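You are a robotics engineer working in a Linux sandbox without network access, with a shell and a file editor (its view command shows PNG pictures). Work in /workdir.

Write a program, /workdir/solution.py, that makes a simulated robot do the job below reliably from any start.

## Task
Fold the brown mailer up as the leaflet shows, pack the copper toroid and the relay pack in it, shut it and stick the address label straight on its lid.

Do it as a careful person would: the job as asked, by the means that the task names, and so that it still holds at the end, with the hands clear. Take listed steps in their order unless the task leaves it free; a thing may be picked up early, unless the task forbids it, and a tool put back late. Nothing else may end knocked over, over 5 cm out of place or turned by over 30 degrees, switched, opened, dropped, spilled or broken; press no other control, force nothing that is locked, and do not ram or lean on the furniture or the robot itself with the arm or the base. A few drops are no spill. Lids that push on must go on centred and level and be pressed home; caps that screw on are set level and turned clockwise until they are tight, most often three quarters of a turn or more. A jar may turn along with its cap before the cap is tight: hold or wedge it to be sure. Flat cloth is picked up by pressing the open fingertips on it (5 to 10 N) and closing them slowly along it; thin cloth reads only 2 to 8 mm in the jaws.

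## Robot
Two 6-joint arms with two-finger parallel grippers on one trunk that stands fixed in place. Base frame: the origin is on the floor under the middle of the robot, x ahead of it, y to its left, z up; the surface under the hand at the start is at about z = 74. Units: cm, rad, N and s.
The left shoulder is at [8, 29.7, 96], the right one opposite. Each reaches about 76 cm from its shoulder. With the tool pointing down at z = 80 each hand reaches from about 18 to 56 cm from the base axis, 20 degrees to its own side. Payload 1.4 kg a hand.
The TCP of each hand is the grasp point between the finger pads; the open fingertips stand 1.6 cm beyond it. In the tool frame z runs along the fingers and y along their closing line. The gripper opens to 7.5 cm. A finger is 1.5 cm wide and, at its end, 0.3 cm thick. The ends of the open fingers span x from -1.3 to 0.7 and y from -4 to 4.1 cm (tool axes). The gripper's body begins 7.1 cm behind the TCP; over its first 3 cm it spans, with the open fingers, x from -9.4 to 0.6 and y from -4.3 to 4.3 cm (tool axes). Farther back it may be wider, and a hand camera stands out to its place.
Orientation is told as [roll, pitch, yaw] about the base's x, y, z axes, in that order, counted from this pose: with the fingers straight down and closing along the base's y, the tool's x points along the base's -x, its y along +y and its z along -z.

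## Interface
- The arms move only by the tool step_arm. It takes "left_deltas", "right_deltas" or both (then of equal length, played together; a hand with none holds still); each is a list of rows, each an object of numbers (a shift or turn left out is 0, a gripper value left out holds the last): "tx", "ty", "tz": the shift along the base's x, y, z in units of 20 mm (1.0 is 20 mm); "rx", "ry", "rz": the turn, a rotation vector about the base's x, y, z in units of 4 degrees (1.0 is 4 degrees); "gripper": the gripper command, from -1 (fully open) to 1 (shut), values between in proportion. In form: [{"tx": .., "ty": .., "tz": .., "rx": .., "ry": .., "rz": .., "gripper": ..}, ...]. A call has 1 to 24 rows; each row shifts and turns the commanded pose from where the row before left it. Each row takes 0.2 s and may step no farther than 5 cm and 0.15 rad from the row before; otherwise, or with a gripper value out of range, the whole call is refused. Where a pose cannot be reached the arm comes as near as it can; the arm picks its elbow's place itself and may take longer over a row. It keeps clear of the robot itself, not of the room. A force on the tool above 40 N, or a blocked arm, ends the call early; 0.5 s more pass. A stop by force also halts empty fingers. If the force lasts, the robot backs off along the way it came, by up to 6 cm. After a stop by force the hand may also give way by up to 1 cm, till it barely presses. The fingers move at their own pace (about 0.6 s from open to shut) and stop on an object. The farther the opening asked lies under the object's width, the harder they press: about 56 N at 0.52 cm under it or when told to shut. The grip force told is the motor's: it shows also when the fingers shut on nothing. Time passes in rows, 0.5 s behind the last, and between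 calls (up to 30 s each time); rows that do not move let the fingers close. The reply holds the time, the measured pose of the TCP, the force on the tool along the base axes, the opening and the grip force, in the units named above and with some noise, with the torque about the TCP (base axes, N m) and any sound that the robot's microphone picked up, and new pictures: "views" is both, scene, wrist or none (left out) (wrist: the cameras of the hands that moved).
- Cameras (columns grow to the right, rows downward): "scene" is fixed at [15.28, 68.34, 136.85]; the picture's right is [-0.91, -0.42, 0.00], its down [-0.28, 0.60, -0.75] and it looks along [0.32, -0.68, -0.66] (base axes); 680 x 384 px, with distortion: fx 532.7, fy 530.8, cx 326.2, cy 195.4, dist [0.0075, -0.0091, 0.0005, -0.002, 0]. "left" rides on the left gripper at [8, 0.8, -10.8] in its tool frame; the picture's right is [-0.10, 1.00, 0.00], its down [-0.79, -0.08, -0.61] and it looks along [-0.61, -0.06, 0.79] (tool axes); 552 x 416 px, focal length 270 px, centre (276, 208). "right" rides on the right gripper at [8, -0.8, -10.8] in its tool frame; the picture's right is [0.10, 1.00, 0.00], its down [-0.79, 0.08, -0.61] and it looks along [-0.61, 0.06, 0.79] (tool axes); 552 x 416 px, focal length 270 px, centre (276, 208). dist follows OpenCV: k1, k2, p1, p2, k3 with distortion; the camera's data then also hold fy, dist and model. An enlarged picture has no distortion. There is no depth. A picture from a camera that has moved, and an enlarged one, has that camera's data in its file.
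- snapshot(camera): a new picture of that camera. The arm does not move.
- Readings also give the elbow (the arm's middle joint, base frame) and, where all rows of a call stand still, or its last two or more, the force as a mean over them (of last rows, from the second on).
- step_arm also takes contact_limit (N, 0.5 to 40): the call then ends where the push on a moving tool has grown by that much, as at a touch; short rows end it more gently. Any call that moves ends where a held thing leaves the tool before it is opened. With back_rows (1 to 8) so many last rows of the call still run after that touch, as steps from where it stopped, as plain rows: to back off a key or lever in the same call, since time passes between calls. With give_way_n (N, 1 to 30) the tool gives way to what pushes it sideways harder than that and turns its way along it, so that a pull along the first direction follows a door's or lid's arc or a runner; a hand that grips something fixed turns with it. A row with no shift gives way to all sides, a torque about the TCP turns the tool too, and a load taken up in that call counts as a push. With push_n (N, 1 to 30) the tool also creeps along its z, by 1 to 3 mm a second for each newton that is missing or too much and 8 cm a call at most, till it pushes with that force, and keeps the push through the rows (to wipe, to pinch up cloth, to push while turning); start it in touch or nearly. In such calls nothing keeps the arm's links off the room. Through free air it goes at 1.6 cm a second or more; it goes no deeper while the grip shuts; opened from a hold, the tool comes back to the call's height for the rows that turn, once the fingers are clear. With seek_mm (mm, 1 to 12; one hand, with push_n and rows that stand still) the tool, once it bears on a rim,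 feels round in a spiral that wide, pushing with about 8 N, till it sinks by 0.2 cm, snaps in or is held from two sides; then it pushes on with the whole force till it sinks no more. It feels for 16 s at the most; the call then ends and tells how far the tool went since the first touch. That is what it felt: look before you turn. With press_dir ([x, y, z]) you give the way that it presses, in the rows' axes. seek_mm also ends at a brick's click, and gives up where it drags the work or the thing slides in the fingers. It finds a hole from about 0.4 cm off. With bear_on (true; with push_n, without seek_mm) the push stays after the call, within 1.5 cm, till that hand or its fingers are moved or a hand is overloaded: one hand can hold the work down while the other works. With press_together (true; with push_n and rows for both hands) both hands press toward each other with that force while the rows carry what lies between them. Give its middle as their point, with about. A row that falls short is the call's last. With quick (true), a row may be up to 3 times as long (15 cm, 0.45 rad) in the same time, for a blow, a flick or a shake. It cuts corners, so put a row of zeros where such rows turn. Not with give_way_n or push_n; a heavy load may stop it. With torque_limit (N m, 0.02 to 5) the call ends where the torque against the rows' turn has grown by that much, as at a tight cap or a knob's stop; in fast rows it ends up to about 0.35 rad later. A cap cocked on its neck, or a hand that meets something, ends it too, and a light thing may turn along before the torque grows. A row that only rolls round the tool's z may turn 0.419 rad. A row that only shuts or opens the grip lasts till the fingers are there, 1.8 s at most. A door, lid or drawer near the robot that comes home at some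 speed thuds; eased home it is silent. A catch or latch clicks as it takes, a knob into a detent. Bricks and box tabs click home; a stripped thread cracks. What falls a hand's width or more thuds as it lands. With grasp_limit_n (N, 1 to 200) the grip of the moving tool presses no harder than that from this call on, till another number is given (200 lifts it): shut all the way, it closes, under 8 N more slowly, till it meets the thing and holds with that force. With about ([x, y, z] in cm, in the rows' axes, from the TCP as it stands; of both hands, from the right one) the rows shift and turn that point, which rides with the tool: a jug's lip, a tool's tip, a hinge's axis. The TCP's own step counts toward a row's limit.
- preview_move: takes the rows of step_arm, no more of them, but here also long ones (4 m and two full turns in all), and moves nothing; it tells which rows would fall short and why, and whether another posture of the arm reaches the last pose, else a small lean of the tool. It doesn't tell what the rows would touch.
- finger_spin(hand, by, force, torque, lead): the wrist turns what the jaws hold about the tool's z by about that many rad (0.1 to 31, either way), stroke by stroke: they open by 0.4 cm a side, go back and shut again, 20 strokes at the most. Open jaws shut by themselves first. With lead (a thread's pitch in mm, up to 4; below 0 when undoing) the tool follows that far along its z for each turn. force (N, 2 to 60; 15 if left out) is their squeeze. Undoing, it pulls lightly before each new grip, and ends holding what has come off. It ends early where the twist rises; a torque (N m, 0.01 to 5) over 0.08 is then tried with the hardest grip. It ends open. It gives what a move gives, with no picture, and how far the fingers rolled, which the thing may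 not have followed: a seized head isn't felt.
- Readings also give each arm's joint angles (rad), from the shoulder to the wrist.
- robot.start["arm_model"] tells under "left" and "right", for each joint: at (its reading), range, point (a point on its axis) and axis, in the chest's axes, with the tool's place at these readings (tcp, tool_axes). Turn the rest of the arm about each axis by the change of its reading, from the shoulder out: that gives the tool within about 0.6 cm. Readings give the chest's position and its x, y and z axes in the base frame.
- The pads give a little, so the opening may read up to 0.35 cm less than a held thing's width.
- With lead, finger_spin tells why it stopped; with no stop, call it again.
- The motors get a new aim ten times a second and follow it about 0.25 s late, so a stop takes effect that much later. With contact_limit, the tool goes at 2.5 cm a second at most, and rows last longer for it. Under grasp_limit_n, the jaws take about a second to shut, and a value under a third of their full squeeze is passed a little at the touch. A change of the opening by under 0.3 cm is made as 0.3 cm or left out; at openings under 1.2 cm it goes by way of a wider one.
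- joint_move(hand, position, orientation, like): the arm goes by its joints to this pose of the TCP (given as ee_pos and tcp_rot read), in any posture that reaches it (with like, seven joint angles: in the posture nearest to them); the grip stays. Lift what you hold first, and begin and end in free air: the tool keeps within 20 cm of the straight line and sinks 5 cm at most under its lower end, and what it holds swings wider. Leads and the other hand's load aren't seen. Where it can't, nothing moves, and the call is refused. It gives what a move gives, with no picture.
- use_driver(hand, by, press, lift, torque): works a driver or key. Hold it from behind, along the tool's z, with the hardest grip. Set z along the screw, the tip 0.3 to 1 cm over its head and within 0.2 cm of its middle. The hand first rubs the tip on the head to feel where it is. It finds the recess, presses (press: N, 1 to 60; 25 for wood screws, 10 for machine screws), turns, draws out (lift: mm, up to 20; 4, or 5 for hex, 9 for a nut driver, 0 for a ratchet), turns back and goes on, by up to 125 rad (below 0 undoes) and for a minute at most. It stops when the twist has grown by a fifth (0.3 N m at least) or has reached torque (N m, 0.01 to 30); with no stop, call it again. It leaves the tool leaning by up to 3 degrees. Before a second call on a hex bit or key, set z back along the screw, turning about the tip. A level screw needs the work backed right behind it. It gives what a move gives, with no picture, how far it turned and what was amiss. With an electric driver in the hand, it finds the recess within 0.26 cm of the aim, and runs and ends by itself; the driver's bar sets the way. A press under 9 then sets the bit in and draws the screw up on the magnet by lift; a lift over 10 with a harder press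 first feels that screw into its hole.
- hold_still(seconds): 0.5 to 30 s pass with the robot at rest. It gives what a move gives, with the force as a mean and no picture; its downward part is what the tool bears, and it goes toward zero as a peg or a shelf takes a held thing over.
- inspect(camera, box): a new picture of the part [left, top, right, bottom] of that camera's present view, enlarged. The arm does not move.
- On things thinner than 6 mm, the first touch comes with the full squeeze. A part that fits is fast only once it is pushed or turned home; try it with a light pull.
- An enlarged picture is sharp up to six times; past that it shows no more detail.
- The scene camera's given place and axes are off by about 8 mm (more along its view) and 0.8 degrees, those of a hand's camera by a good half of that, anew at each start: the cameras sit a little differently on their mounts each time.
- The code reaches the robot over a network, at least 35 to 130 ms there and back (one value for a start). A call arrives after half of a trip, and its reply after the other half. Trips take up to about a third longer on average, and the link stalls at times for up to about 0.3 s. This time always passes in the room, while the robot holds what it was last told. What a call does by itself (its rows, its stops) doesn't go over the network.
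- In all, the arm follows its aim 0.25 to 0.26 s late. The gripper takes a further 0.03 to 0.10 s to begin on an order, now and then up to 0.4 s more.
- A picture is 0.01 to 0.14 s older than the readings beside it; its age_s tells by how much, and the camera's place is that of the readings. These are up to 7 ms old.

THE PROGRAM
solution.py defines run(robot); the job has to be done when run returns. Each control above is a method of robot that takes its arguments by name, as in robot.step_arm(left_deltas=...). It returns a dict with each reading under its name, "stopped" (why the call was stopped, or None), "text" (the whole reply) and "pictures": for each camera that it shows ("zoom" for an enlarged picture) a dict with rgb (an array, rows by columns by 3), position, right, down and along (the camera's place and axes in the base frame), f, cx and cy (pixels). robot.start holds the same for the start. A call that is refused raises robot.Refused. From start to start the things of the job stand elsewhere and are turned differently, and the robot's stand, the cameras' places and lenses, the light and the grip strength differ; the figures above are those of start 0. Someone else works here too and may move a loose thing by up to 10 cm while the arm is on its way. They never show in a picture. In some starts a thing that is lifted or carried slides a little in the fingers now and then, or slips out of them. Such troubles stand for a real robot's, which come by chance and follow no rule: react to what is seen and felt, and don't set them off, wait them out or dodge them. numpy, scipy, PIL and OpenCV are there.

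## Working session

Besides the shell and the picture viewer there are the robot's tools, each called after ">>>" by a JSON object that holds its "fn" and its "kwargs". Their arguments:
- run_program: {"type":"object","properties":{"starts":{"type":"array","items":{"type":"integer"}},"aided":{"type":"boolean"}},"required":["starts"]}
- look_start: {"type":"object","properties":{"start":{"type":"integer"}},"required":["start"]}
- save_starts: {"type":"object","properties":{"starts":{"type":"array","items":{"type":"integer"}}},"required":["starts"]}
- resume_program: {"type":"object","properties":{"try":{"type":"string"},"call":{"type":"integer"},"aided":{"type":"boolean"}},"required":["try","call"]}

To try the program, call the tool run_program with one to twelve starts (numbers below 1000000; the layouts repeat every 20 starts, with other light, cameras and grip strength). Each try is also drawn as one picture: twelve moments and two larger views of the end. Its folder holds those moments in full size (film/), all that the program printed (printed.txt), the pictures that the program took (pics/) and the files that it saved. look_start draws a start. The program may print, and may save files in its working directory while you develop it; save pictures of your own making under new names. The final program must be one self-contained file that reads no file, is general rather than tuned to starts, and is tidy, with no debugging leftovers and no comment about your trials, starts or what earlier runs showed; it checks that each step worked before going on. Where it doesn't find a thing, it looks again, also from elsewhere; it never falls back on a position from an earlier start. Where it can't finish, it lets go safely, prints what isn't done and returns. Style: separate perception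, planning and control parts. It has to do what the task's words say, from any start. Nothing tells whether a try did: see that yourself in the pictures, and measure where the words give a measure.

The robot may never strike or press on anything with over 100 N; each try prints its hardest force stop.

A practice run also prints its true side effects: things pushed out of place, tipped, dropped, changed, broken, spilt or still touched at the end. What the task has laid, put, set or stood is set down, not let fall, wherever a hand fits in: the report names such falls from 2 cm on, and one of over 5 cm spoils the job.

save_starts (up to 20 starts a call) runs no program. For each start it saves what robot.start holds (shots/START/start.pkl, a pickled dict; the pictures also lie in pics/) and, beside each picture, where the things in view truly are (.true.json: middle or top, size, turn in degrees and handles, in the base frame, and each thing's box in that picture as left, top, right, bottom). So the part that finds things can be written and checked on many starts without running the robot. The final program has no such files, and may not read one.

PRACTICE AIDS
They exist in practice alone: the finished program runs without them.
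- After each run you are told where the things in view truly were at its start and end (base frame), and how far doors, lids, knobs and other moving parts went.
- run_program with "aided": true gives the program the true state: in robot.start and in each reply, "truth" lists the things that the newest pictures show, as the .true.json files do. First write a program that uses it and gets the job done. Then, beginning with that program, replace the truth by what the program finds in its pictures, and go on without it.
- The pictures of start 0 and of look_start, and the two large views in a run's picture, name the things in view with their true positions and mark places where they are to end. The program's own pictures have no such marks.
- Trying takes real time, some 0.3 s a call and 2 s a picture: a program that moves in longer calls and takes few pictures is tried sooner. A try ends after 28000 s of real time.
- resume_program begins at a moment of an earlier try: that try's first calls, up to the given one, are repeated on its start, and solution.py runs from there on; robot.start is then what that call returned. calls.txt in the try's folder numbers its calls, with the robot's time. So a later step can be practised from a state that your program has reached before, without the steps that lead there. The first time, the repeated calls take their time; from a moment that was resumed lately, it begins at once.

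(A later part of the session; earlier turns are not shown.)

```bash
cd /workdir; cat src/32_routes.py src/35_strokes.py
```

```text
def rest_pose(hand, height=94.0):
    """A place for a hand that has nothing to do."""
    side = -SIDES[hand]
    return pose((36, 30 * side, height), aimed(Z - 0.2 * X, -X + 0.3 * side * Y))


def sweep(room, start, end, stride, turn):
    """Tool poses of both hands on the way between two sets of joint angles, in steps of a given size."""
    poses = lambda share: {hand: room.kinematics[hand].chain(start[hand] + share * (end[hand] - start[hand]))[0]
                           for hand in HANDS}
    coarse = [poses(share) for share in np.linspace(0, 1, 5)]
    steps = np.array([gap(a[hand], b[hand]) for a, b in zip(coarse, coarse[1:]) for hand in HANDS]) / [stride, turn]
    count = max(1, math.ceil(4 * steps.max()))
    return [poses((i + 1) / count) for i in range(count)]


def lifted(room, hand, tool, height):
    """Joint angles with the fingertips at least so high, as nearly over the given pose as the arm can."""
    rise = max(0.0, height - apply(tool, [0, 0, TIP])[2])
    inward = unit((room.kinematics[hand].points[0] - tool[:3, 3]) * [1, 1, 0])
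    tilts = [turn_about(tool[:3, 3], np.cross(Z, inward) * rad(tilt)) @ tool for tilt in (0, 10, 20, 30, 40)]
    postures = room.postures(hand, [raised(option, rise) for option in tilts])
    return postures.q[np.argmax(postures.margin > rad(4))]


def plan_route(room, now, targets, widths, card):
    """Joint angles for both hands from their present poses to the targets, clear of everything."""
    goals = {**now, **targets}
    start, end = ({hand: room.postures(hand, tools[hand]).q for hand in HANDS} for tools in (now, goals))
    rests = {hand: room.postures(hand, rest_pose(hand)).q for hand in HANDS}
    top = max([card[:, 2].max()] + [TABLE_Z + 2]) + 2.5

    def candidates():
        yield [start, end]
        for height in (top, top + 4, top + 9):
            up, over = ({hand: lifted(room, hand, tools[hand], height) if hand in targets else start[hand]
                         for hand in HANDS} for tools in (now, goals))
            yield [start, up, end]
            yield [start, over, end]
            yield [start, up, over, end]
            for hand in targets if len(targets) == 2 else ():
                yield [start, up, {**up, hand: over[hand]}, over, end]
            yield [start, up, {**up, **{hand: rests[hand] for hand in targets}}, over, end]

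    def leeways(tools):
        postures = {hand: room.postures(hand, [stage[hand] for stage in tools], widths[hand]) for hand in HANDS}
        apart = clearance(postures["left"].centres, postures["right"].centres, postures["left"].radii)
        return np.array([room.leeway(hand, postures[hand], card) for hand in targets] + [apart - 0.5])

    needed = np.minimum(leeways([now, goals]).min(1) - 0.15, 1.5)
    best = (-np.inf, None)
    for route in candidates():
        tools = [stage for a, b in zip(route, route[1:]) for stage in sweep(room, a, b, 2.0, 0.15)]
        spare = (leeways(tools).min(1) - needed).min()
        if spare >= 0:
            return route
        best = max(best, (spare, route), key=lambda pair: pair[0])
    if best[0] < -1.0:
        raise Trouble("no clear way for the hands")
    return best[1]


def standing_card(frame, states, without=()):
    """Points of the panels that stand clear of the table, for each of these sets of hinge angles."""
    points = np.vstack([mailer_points(angles, [name for name in PANEL_NAMES if name not in without]) for angles in states])
    return apply(frame, points[points[:, 2] > 0.6])


def choose_hold(room, hand, frame, holds, stroke, states):
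    """The first of these holds that leaves room for the other hand's stroke and for the panels it moves, or None."""
    postures = room.postures(hand, frame @ np.array([[hold.tool, hold.approach] for hold in holds]), holds[0].width)
    fit = room.leeway(hand, postures, standing_card(frame, states, holds[0].touched)).min(1) > 0.6
    worker = room.commanded(OTHER[hand], [step.within(frame) for step in stroke])
    for index in np.flatnonzero(fit):
        if clearance(postures.centres[index, :, None], worker.centres, worker.radii).min() > ARM_GAP:
            pushing = room.commanded(hand, [Step(holds[index].tool, force=holds[index].force).within(frame)])
            if room.body_leeway(hand, pushing).min() > 0.4 and clearance(pushing.centres, worker.centres, worker.radii).min() > ARM_GAP:
                return holds[index]
    return None
# ---------------------------------------------------------------- planning: strokes, in the mailer's frame

OPEN = 7.5
CREASE_MOMENT = 0.7  # N cm, for each cm of crease
PRESS = 20.0  # N: with which a hand holds the blank down
FACE_SLOPE = rad(8)  # of the fingers' outer faces


class Step:
    """One row's aim for one hand: the tool's pose, the opening, and a force to push with at a point of the tool."""

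    def __init__(self, target, width=None, force=None, at=(0, 0, TIP)):
        self.target, self.width, self.force, self.at = target, width, force, at

    def within(self, frame):
        return Step(frame @ self.target, self.width, None if self.force is None else frame[:3, :3] @ self.force, self.at)


def raised(tool, height):
    return pose(height * Z) @ tool


class Edge:
    """A spot on the outer edge of a panel that lies on the table, and the arc on which it rises."""

    def __init__(self, name, spot):
        _, point, self.axis, _ = PANELS[name]
        self.name, self.out = name, np.cross(Z, self.axis)
        self.moment = CREASE_MOMENT * np.ptp(PANELS[name][3] @ self.axis)
        self.length = (vec(*spot, 0) - point) @ self.out
        self.hinge = vec(*spot, CARD / 2) - self.length * self.out

    def direction(self, angle):
        return self.out * math.cos(angle) + Z * math.sin(angle)


class Pinch:
    """Raises a flat panel with one hand: one open finger stands on its parent, the other is shut on its edge,
    and the hand rolls over the standing finger."""

    PRESS = 23.0

    def __init__(self, edge, hand, side, slant, roll):
        self.edge, self.hand, self.roll = edge, hand, rad(roll)
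        upright = aimed(Z + side * math.tan(rad(slant)), side)
        outer, self.middle = np.sign(upright[:, 1] @ edge.out) * Y, vec(0.45 * np.sign(slant), 0, TIP)
        self.catching, self.standing = self.middle + 3.73 * outer, self.middle - 3.8 * outer
        self.axes = rot(-edge.axis * (CARD + 0.03) / OPEN) @ upright
        self.stroke = [Step(raised(self.start(0), 2.5))] + self.rolling(self.start(0), np.linspace(0, self.roll, 3), self.PRESS)

    def start(self, angle, tilt=0.0):
        """The tool's pose with both fingertips down, for a panel that stands at this angle."""
        spot = self.edge.hinge * [1, 1, 0] + self.edge.out * (self.edge.length * math.cos(angle) + 0.3)
        level = placed(self.axes, spot, self.catching)
        return turn_about(apply(level, self.middle), self.edge.axis * tilt) @ level

    def rolling(self, start, rolls, press):
        return [Step(turn_about(apply(start, self.standing), self.edge.axis * roll) @ start, 0, -Z * press, self.standing)
                for roll in rolls]

    def fits(self, room, frame, card):
        return room.allows(self.hand, [step.within(frame) for step in self.stroke], card)


class Press:
    """Holds the mailer down with the shut fingertips."""

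    width, touched = 0.0, ()

    def __init__(self, axes, point, force=PRESS):
        self.tool, self.force = placed(axes, point, tip_corner(axes, -Z)), -Z * force
        self.approach = raised(self.tool, 2)

    def taking(self):
        return [Step(raised(self.tool, 1))] + touch_down(self.tool, -self.force[2])

    def leaving(self):
        return [Step(self.tool, force=-Z * press) for press in (5, 0)] + [Step(raised(self.tool, z)) for z in (0.5, 1.5, 3)]


def presses(hand, points, frame, touched=()):
    """Ways for one hand to press on one of these points, the more upright ones first."""
    side = frame[:3, :3].T @ Y * -SIDES[hand]
    near = frame[:3, :3].T @ -X
    leans = [(15, 15), (25, 0), (25, 25), (5, 30), (25, -15), (38, 0), (35, 25), (15, 40), (38, -20), (48, 0), (45, 30),
             (54, 0), (54, 25)]
    axes = [aimed(Z + side * math.tan(rad(out)) + near * math.tan(rad(back)),
                  near * math.cos(rad(turn)) + side * math.sin(rad(turn))) for out, back in leans for turn in (45, 0, 90)]
    holds = [Press(a, vec(*point, CARD)[:3]) for point in points for a in axes]
    for hold in holds:
        hold.touched = touched
    return holds


class Grip:
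    """Holds the mailer by the faces of its front wall, and sets that wall upright."""

    width, touched, force = 3.5, ("front",), -Z * 5

    def __init__(self, hand, angles, along, slant):
        side = SIDES[hand] * X
        self.flat = placed(aimed(-Y + side * math.tan(rad(slant)), side), vec(0, -HALF_WIDTH - 2.8, CARD / 2) + along * side, (0, 0, TIP))
        self.start, self.tool = angles["front"], self.at(rad(89))
        self.approach = self.at(self.start) @ pose(-5 * Z)

    def at(self, wall, tilt=0.0):
        """The tool's pose with the wall at an angle and the mailer tilted about its back edge."""
        return turn_about(HALF_WIDTH * Y, -tilt * X) @ panel_poses({"front": wall})["front"] @ self.flat

    def taking(self):
        tool = self.at(self.start)
        return [Step(tool @ pose(-Z * back)) for back in (4, 2.5, 1.2, 0, 0)] + [Step(tool, 0)] * 4

    def leaving(self):
        return [Step(self.tool, self.width)] * 3 + [Step(self.tool @ pose(-Z * back)) for back in (1, 3, 5)]


def grips(hand, angles):
    return [Grip(hand, angles, along, slant) for slant in (28, 38) for along in (4.4, 3.2)]


class Fold:
    """Folds a raised panel right over with the flat of the shut fingers while the other hand holds the blank."""

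    DEPTH = 1.4

    def __init__(self, edge, hand, side, slant, lean, anchors):
        """The fingers slant to one side, and lean outward, by so many degrees."""
        self.edge, self.hand, self.anchors, self.hold = edge, hand, anchors, None
        self.axes = aimed(Z + edge.out * math.tan(rad(lean)) + side * math.tan(rad(slant)), side)
        self.face = rad(90 - lean) + FACE_SLOPE
        self.corner = tip_corner(self.axes, -edge.out - Z)
        self.stroke = [Step(self.tool(a, self.DEPTH, beyond)) for a, beyond in zip(rad([25, 65, 110, 178]), (1, 0, 0, 0))]

    def tool(self, angle, depth=0.0, beyond=0.0):
        """The tool's pose with the panel's edge lying on the finger, `depth` above its tip."""
        edge = self.edge
        tip = (edge.hinge + edge.length * edge.direction(angle) - depth * edge.direction(max(angle, self.face))
               - CARD / 2 * edge.direction(angle + math.pi / 2))
        return placed(self.axes, tip + beyond * edge.out, self.corner)

    def fits(self, room, frame, card):
        """Whether both hands have room with the mailer in this frame; chooses the holding hand's pose."""
        if not room.allows(self.hand, [step.within(frame) for step in self.stroke], card):
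            return False
        holder, name = OTHER[self.hand], self.edge.name
        swept = [{name: angle} for angle in rad([45, 70, 90, 110, 135, 160])]
        self.hold = choose_hold(room, holder, frame, presses(holder, self.anchors, frame), self.stroke, swept)
        return self.hold is not None


class Drag:
    """Slides the blank with both hands' shut fingertips pressed on it."""

    PRESS = 9.0

    def __init__(self, spots, start, goal):
        self.spots, self.start, self.goal, self.holds = spots, start, goal, {}

    def tool(self, hand, hold, share):
        """A hand's pose in the base frame, some share of the way."""
        spot = vec(*self.spots[hand], CARD)
        return pose(apply(blend(self.start, self.goal, share), spot) - apply(self.start, spot)) @ hold

    def fits(self, room, card):
        """Whether both hands have room all the way, with these points of the mailer standing; chooses their poses."""
        shares, centres = (0, 0.5, 1), {}
        for hand in HANDS:
            holds = self.start @ np.array([hold.tool for hold in presses(hand, [self.spots[hand]], self.start)])
            fit = np.all([room.leeway(hand, room.postures(hand, self.tool(hand, holds, share)),
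                                      apply(blend(self.start, self.goal, share), card)) > 0.8 for share in shares], 0)
            for hold in holds[fit]:
                pushing = room.commanded(hand, [Step(self.tool(hand, hold, share), force=-Z * self.PRESS) for share in shares])
                if room.body_leeway(hand, pushing).min() > 1.5:
                    self.holds[hand], centres[hand] = hold, pushing.centres
                    break
            else:
                return False
        return clearance(centres["left"], centres["right"], pushing.radii).min() > ARM_GAP + 1


def drags(start, goal, angles):
    """The ways to slide the blank from one place to another."""
    pairs = [((-u, v), (u, v)) for u, v in ((11, 0), (11, 3), (7, 8), (10.5, 7), (6, 14), (10, 14.5), (17, 0))]
    pairs += [((0, a), (0, b)) for a, b in ((-3, 14), (-8, 8))]
    return [Drag(dict(zip(hands, pair)), start, goal) for pair in pairs if all(lies_flat(spot, angles) for spot in pair)
            for hands in (HANDS, HANDS[::-1])]


def pinches(name):
    """The ways to raise a flat panel, the preferred ones first."""
    if name in ("tuck", "front"):
        return [Pinch(Edge(name, (3.5 * s, 24.02 if name == "tuck" else -10.2)), hand, s * X, slant, roll)
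                for roll in (33, 26) for slant in (0, 8, 15) for hand, s in SIDES.items()]
    if name == "back":
        return [Pinch(Edge(name, (9.9 * s, 9.87)), hand, s * X, slant, roll)
                for roll in (33, 26) for slant in (0, 8, 15) for hand, s in SIDES.items()]


def folds(name):
    """The ways to fold a raised panel over, the preferred ones first."""
    if name == "tuck":
        return [Fold(Edge(name, (3.2 * s, 24.02)), hand, s * X, slant, lean, [(-4 * s, 12.8), (-5.5 * s, 12.8)])
                for lean in (0, -8, -18) for slant in (12, 22, 30) for hand, s in SIDES.items()]
    if name == "front":
        return [Fold(Edge(name, (5.5 * s, -10.2)), hand, s * X, slant, lean, [(-2 * s, 2.6), (-4 * s, 2.6)])
                for lean in (0, -10) for slant in (12, 22, 30) for hand, s in SIDES.items()]
    hand = name.split()[0]
    s = SIDES[hand]
    return [Fold(Edge(name, (12.44 * s, 15.2)), hand, -Y, slant, 5, [(-2 * s, 12), (-5 * s, 11.5)]) for slant in (12, 22, 32)]


def touch_down(tool, press, at=(0, 0, TIP)):
    """Steps that bring the fingertips down on a spot and press."""
    return [Step(raised(tool, z)) for z in (0.5, 0.15)] + [Step(tool, force=-Z * press * k, at=at) for k in (0.3, 0.65, 1, 1)]
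```

```bash
cd /workdir; cat src/36_pushes.py src/40_control.py
```

```text
def _finger_surface():
    """Points over the finger on the tool's +y side, with the jaws shut."""
    points = []
    for back in np.r_[np.arange(0, 3, 0.25), np.arange(3, 7.3, 0.5)]:
        low, high, thickness = finger_section(back)
        points += [(x, y, TIP - back) for x in np.linspace(low, high, 3 + int(2 * (high - low))) for y in (0, thickness)]
    return np.array(points)


FINGER_SURFACE = _finger_surface()


def leaning(side, back, camera):
    """Tool axes with the wrist so many degrees toward the mailer's right and toward its front."""
    return aimed(Z + X * math.tan(rad(side)) - Y * math.tan(rad(back)), camera)


class Stage:
    """A moment of a push: hinge angles (degrees), the fingertip's spot on the panel, the tool's axes, the force,
    how far the finger stays off the panel, and the opening."""

    def __init__(self, angles, spot, axes, force=0.0, off=0.0, width=0.0):
        self.angles, self.spot, self.axes, self.force, self.off, self.width = angles, vec(*spot), axes, force, off, width

    def toward(self, other, share):
        mix = lambda a, b: a + (b - a) * share
        return Stage({name: mix(angle, other.angles[name]) for name, angle in self.angles.items()},
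                     mix(self.spot, other.spot), blend(pose(rotation=self.axes), pose(rotation=other.axes), share)[:3, :3],
                     mix(self.force, other.force), mix(self.off, other.off), mix(self.width, other.width))


class Push:
    """Turns panels by pushing on the outside of one of them with a finger, while the other hand holds the mailer."""

    def __init__(self, hand, panel, angles, stages, returns, holds, finger=0, touched=(), reach_in=4.5):
        """`returns` are the stages on the way back; `finger` picks one of the open fingers by its side of the tool;
        `touched` are further panels that the fingers may touch; `holds` gives the other hand's choices for a frame."""
        self.hand, self.panel, self.rest, self.stages, self.returns = hand, panel, angles, stages, returns
        self.holds, self.finger, self.touched, self.hold, self.reach_in = holds, finger, [panel, *touched], None, reach_in

    def tip(self, stage):
        return vec(0, self.finger * stage.width / 2, TIP)

    def angles(self, stage):
        return {**self.rest, **{name: rad(angle) for name, angle in stage.angles.items()}}

    def normal(self, stage):
        return panel_poses(self.angles(stage))[self.panel][:3, 2]

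    def step(self, stage, more=0.0):
        """The step at which the finger lies against the panel, by its tip or by its face."""
        panel = panel_poses(self.angles(stage))[self.panel]
        tool = placed(stage.axes, apply(panel, vec(*stage.spot, 0)), self.tip(stage))
        sides = [self.finger] if stage.width else (-1, 1)
        surface = np.vstack([(FINGER_SURFACE + Y * stage.width / 2) * [1, side, 1] for side in sides])
        local = apply(inv(panel) @ tool, surface)
        through = np.where(inside_polygon(PANELS[self.panel][3], local), local[:, 2], -np.inf)
        first = np.argmax(through)
        return Step(pose(-panel[:3, 2] * (through[first] + stage.off)) @ tool, stage.width,
                    panel[:3, 2] * (stage.force + more), surface[first])

    def between(self, a, b, stride=0.9):
        """The stages after a up to b, one for each row."""
        tips = [apply(self.step(stage).target, self.tip(stage)) for stage in (a, a.toward(b, 0.5), b)]
        count = math.ceil(max(np.linalg.norm(np.diff(tips, axis=0), axis=1).sum() / stride,
                              np.linalg.norm(rotvec(a.axes @ b.axes.T)) / 0.06, 1))
        return [a.toward(b, (i + 1) / count) for i in range(count)]

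    def drawn_back(self, stage, share=1.0):
        return self.step(stage).target @ pose(-Z * self.reach_in * share)

    def fits(self, room, frame, _):
        """Whether both hands have room with the mailer in this frame; chooses the holding hand's pose."""
        stages = self.stages[:1] + [a.toward(b, share) for a, b in zip(self.stages, self.stages[1:]) for share in (0.5, 1)]
        stroke = [self.step(stage) for stage in stages]
        ends = [Step(self.drawn_back(stage), stage.width) for stage in (self.stages[0], self.returns[-1])]
        if not room.allows(self.hand, [step.within(frame) for step in stroke + ends], None):
            return False
        states = [self.angles(stage) for stage in stages]
        others = [name for name in PANEL_NAMES if name not in self.touched]
        for state, step in zip(states, stroke):
            postures = room.postures(self.hand, frame @ step.target, step.width)
            if (card_gap(postures, standing_card(frame, [state], self.touched), slice(None)) < 0.2
                    or card_gap(postures, standing_card(frame, [state], others), slice(FINGER_BALLS, None)) < 0.4):
                return False
        self.hold = choose_hold(room, OTHER[self.hand], frame, self.holds(frame), stroke + ends, states)
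        return self.hold is not None


def pressing(hand, points, touched=()):
    return lambda frame: presses(hand, points, frame, touched)


def card_gap(postures, card, balls):
    """Least distance from some of a hand's balls to these points of card."""
    return (cKDTree(card).query(postures.centres[balls])[0] - postures.radii[balls]).min() if len(card) else np.inf


def back_wall_pushes(angles, start, end, hands=HANDS):
    """The ways to lift the back wall over by the side edge of the tuck."""
    for lean, back in ((48, 20), (48, 35), (48, 45)):
        for hand in hands:
            s = SIDES[hand]
            stage = lambda wall, force, off=0.0: Stage(
                {"back": wall, "lid": 9 * force, "tuck": 2 * force}, (5.6 * s, 21),
                leaning(s * lean, np.interp(wall, [20, 80], [back, 0]), -Y), force, off)
            stages = [stage(start, 0, 0 if start < 20 else 1.5)]
            stages += [stage(wall, 0.9) for wall in np.linspace(start + 12, end, math.ceil((end - start) / 30))]
            anchors = [(-7 * s, -2), (-7.8 * s, -3)] if start < 20 else [(-u * s, -2.5) for u in (12, 13.5, 16.5)]
            yield Push(hand, "tuck", angles, stages, [stage(0.56 * end, 0, 0.8)], pressing(OTHER[hand], anchors))


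def ear_pushes(name, angles, end=150):
    """The ways to sweep an ear round until it nearly lies on its wall."""
    hand, wall = name.split()[:2]
    s, start = SIDES[hand], deg(angles[name])
    if wall == "front":
        spot, ways = (11.9 * s, -6.7), [(42, (12, 10, 5, 0), (0,) * 4), (42, (8, 5, 0, 0), (15, 15, 10, 0)), (38, (3, 0, 0, -5), (0,) * 4)]
    else:
        spot, ways = (11.9 * s, 6.6), [(50, (0, 22, 34, 30), (100, 100, 95, 20)), (46, (0, 15, 26, 24), (90, 90, 60, 5))]
    for side, *courses in ways:
        def stage(ear, force, off=0.0):
            back, turn = (np.interp(ear, [10, 45, 90, 135], course) for course in courses)
            return Stage({name: ear, wall: 78 + 6 * force * math.cos(rad(ear))}, spot,
                         leaning(s * side, back, s * heading(rad(-s * turn))), force, off)
        stages = [stage(start, 0, 1.2)] + [stage(ear, np.interp(ear, [30, 90], [2.2, 1.6]))
                                           for ear in np.linspace(start + 25, end, math.ceil((end - start) / 32))]
        yield Push(hand, name, angles, stages, [stage(115, 0), stage(0.55 * end, 0, 0.7)],
                   pressing(OTHER[hand], [(-u * s, -0.5) for u in (0, 2, 4, 6)]))


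def roll_pushes(side, angles):
    """The ways to raise a side wall and curl its strip over the ears, ending with a finger on either side of it."""
    s = SIDES[side]
    names = [side + part for part in (" outer", " top", " inner")]
    for back in (25, 18):
        def stage(wall, top, inner, reach, lean, force, width=0.0):
            return Stage(dict(zip(names, (wall, top, inner))), (s * (15.11 + reach), np.interp(wall, [15, 70], [-2.2, 0])),
                         leaning(s * lean, np.interp(wall, [20, 90], [5, back]), -Y), force, 0, width)
        stages = [stage(5, 4, 3, 4.4, 52, 0), stage(15, 12, 6, 4.2, 48, 0.7), stage(40, 22, 10, 3.6, 32, 0.7),
                  stage(65, 22, 10, 3.6, 15, 0.7), stage(88, 24, 10, 3.6, 5, 0.8), stage(92, 48, 12, 3.6, 0, 1.6, 3.0),
                  stage(91, 76, 12, 3.8, 0, 1.6, 5.8), stage(90, 96, 20, 4.0, 0, 1.6, 5.2),
                  stage(90, 96, 48, 4.2, 0, 1.6, 3.8), stage(90, 90, 70, 4.2, 0, 1.6, 2.4)]
        yield Push(side, names[2], {**angles, "front": rad(89)}, stages, stages[-1:], lambda _: grips(OTHER[side], angles), s,
                   names[:2] + [side + " front ear", side + " back ear"])
# ---------------------------------------------------------------- control

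JOINT_SLACK = rad([0.06, 0.07, 0.08, 0.15, 0.15, 0.4])
JOINT_FRICTION = rad([0.4, 1.2, 1.0, 0.75, 0.8, 0.8])  # how far each joint trails its command
JOINT_DELAY = vec(0, 0, 0, 0.9, 0.9, 0.8)  # rows by which the wrist follows later than the arm


class Arm:
    """One arm: turns true tool poses into commands, with its errors and friction allowed for."""

    def __init__(self, start, hand, belief):
        self.hand, self.belief = hand, belief
        self.kinematics = Kinematics(start, hand)
        self.drive, self.trim, self.lead, self.q = np.zeros(6), np.zeros(6), np.zeros(6), None
        self.friction = np.array([JOINT_FRICTION, JOINT_FRICTION])
        self.width = OPEN
        self.read(start)
        self.command = self.reading
        self.aim = self.sent = self.q
        self.nominal_mount = self.mount = inv(self.reading) @ Picture(start["pictures"][hand], hand).read

    def read(self, reply):
        self.reading, self.q_before = read_pose(reply, self.hand), self.q
        self.q = self.kinematics.solve(self.reading, self.kinematics.angles(reply))[0]
        self.opening = reply[self.hand + "_grip_width"]

    def forget_command(self):
        self.command, self.aim = self.reading, self.q

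    def basis(self, q):
        return error_basis(self.kinematics, q, self.drive)

    def true_pose(self, q):
        return twisted(self.kinematics.chain(q)[0], self.belief.arm_error(self.hand, self.basis(q)))

    @property
    def tool(self):
        return self.true_pose(self.q)

    @property
    def goal(self):
        return self.true_pose(self.aim)

    @property
    def miss(self):
        """How far the fingertips are from their aim."""
        tips = [[0, s * self.width / 2, TIP] for s in (-1, 1)]
        read, aimed = (apply(self.kinematics.chain(q)[0], tips) for q in (self.q, self.aim))
        return np.linalg.norm(read - aimed, axis=1).max()

    def joints_for(self, target, seed):
        """Joint readings at which the tool is truly at the target, and the miss in cm."""
        q = seed
        for _ in range(2):
            error = self.belief.arm_error(self.hand, self.basis(q))
            q, miss = self.kinematics.solve(twisted(target, -error), q)
        return q, miss

    def learn_friction(self):
        """After a move in free air: takes each joint's lag as its friction in that direction."""
        lag = (self.sent - self.q) * np.sign(self.drive)
        moved = (np.abs(self.drive) > 0.99) & (np.abs(self.q - self.q_before) > rad(0.15))
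        side, joint = (self.drive > 0).astype(int)[moved], np.flatnonzero(moved)
        self.friction[side, joint] = np.clip(lag[moved], 0.2 * JOINT_FRICTION[moved], 2 * JOINT_FRICTION[moved])

    def correct(self):
        """Sets the leads so that the next row takes out what is left of the last move's error."""
        error = self.aim - self.q
        off = np.abs(error) > JOINT_SLACK
        onward = off & (error * self.drive > 0)
        self.trim = np.where(onward, np.clip(self.trim + 0.9 * error, -JOINT_FRICTION * 1.5, JOINT_FRICTION * 1.5),
                             np.where(off, 0, self.trim))
        self.drive = np.where(off, np.sign(error), self.drive)

    def rows(self, path):
        """The commands for a list of steps, and one more in which the wrist comes to rest."""
        angles = [self.aim]
        for step in path:
            q, miss = self.joints_for(step.target, angles[-1])
            if miss > 0.3:
                raise Trouble(f"out of the {self.hand} arm's reach")
            angles.append(q)
        moves = np.diff(angles + angles[-1:] * 2, axis=0)
        ahead = JOINT_DELAY * (moves[:-1] + moves[1:]) / 2
        ahead[0] += JOINT_DELAY * moves[0] / 2
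        rows = []
        for step, q, extra in zip(path + path[-1:], angles[1:] + angles[-1:], ahead):
            self.width = self.width if step.width is None else step.width
            rows.append(self.row(q, step.force, step.at, extra))
        return rows

    def row(self, q, force=None, at=None, ahead=0.0):
        """The next command on the way to these joint angles, while pushing with a force."""
        lead = np.zeros(6) if force is None else self.kinematics.lead(q, force, at)
        drive = np.clip(self.drive + (q - self.aim + 0.2 * (lead - self.lead)) / rad(0.05), -1, 1)
        self.trim = np.where(drive * self.drive > 0, self.trim, 0) * np.exp(-np.abs(q - self.aim) / rad(15))
        self.drive, self.aim, self.lead = drive, q, lead
        q = q + 0.8 * drive * np.where(drive > 0, self.friction[1], self.friction[0]) + self.trim + lead + ahead
        self.sent = q
        target = self.kinematics.chain(np.clip(q, *(self.kinematics.limits + [0.004, -0.004]).T))[0]
        distance, angle = gap(self.command, target)
        target = blend(self.command, target, min(1.0, 4.9 / max(distance, 1e-9), 0.148 / max(angle, 1e-9)))
        shift = (target[:3, 3] - self.command[:3, 3]) / 2
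        turn = deg(rotvec(target[:3, :3] @ self.command[:3, :3].T)) / 4
        self.command = target
        row = dict(zip(("tx", "ty", "tz", "rx", "ry", "rz"), map(float, np.r_[shift, turn])))
        row["gripper"] = float(np.clip(1 - 2 * self.width / OPEN, -1, 1))
        return row


class Rig:
    """The robot: both arms and the cameras."""

    def __init__(self, robot):
        self.robot, self.belief = robot, Belief()
        self.arms = {hand: Arm(robot.start, hand, self.belief) for hand in HANDS}
        self.room = Room({hand: arm.kinematics for hand, arm in self.arms.items()})
        self.reply = robot.start

    def send(self, rows, **options):
        """One call; returns the number of rows that were played."""
        self.reply = self.robot.step_arm(**{hand + "_deltas": r for hand, r in rows.items()}, **options)
        for arm in self.arms.values():
            arm.read(self.reply)
        if "out of reach" in self.reply["text"]:
            raise Trouble("a move fell short")
        stop = self.reply["stopped"]
        if not stop:
            return len(next(iter(rows.values())))
        print("stopped:", stop)
        for hand in rows:
            self.arms[hand].forget_command()
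        if "left the tool" not in stop:
            raise Trouble("a hand was stopped")
        row = re.search(r"row (\d+)", stop)
        return int(row[1]) if row else 1

    def play(self, paths, **options):
        """Plays lists of steps, one for each hand, together."""
        first, count = 0, max(map(len, paths.values()))
        while first < count:
            part = range(first, min(first + 23, count))
            played = self.send({hand: self.arms[hand].rows([path[min(i, len(path) - 1)] for i in part])
                                for hand, path in paths.items()}, **options)
            first += min(played, len(part)) if not self.reply["stopped"] else max(1, min(played, len(part)) - 1)

    def line(self, start, end, speed=2.5, **step):
        distance, angle = gap(start, end)
        count = max(1, math.ceil(max(distance / speed, angle / min(0.1, speed * 0.06))))
        return [Step(blend(start, end, (i + 1) / count), **step) for i in range(count)]

    def go(self, speed=2.5, width=None, force=None, rest=0, **targets):
        """Straight moves of one or both hands."""
        self.play({hand: self.line(self.arms[hand].goal, target, speed, width=width, force=force)
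                   + [Step(target, width, force)] * rest for hand, target in targets.items()})

    def follow(self, route, widths):
        """Moves through a list of joint angles for each hand, at the greatest allowed pace."""
        paths = {hand: [] for hand in HANDS}
        for start, end in zip(route, route[1:]):
            for stage in sweep(self.room, start, end, 3.5, 0.11):
                for hand in HANDS:
                    paths[hand].append(Step(stage[hand], widths.get(hand)))
        moved = [hand for hand in HANDS if hand in widths or any(np.any(way[hand] != route[0][hand]) for way in route)]
        self.play({hand: paths[hand] for hand in moved})

    def travel(self, widths=None, **targets):
        """Takes one or both hands through free air to these poses."""
        card = apply(self.belief.box, mailer_points(self.belief.angles))
        jaws = {hand: (widths or {}).get(hand, arm.width) for hand, arm in self.arms.items()}
        route = plan_route(self.room, {hand: arm.goal for hand, arm in self.arms.items()}, targets, jaws, card)
        self.follow(route, widths or {})

    def settle(self, *hands, within=0.08, tries=4):
        """In free air: corrects the hands until their fingertips are where they were sent."""
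        for attempt in range(tries):
            arms = [self.arms[hand] for hand in hands if self.arms[hand].miss > within]
            if not arms:
                break
            for arm in arms:
                if attempt:
                    arm.correct()
                else:
                    arm.learn_friction()
                    arm.trim = np.zeros(6)
            self.send({arm.hand: [arm.row(arm.aim) for _ in range(2)] for arm in arms})

    def wrap_picture(self, data, source):
        picture = Picture(data, source)
        if source != "scene":
            arm = self.arms[source]
            picture.tool, picture.basis, picture.mount = arm.reading, arm.basis(arm.q), arm.mount
        self.belief.place_camera(picture)
        return picture

    def picture(self, source, box=None):
        if box is None:
            return self.wrap_picture(self.robot.snapshot(camera=source)["pictures"][source], source)
        reply = self.robot.inspect(camera=source, box=[int(v) for v in box])
        return self.wrap_picture(reply["pictures"]["zoom"], source)
```

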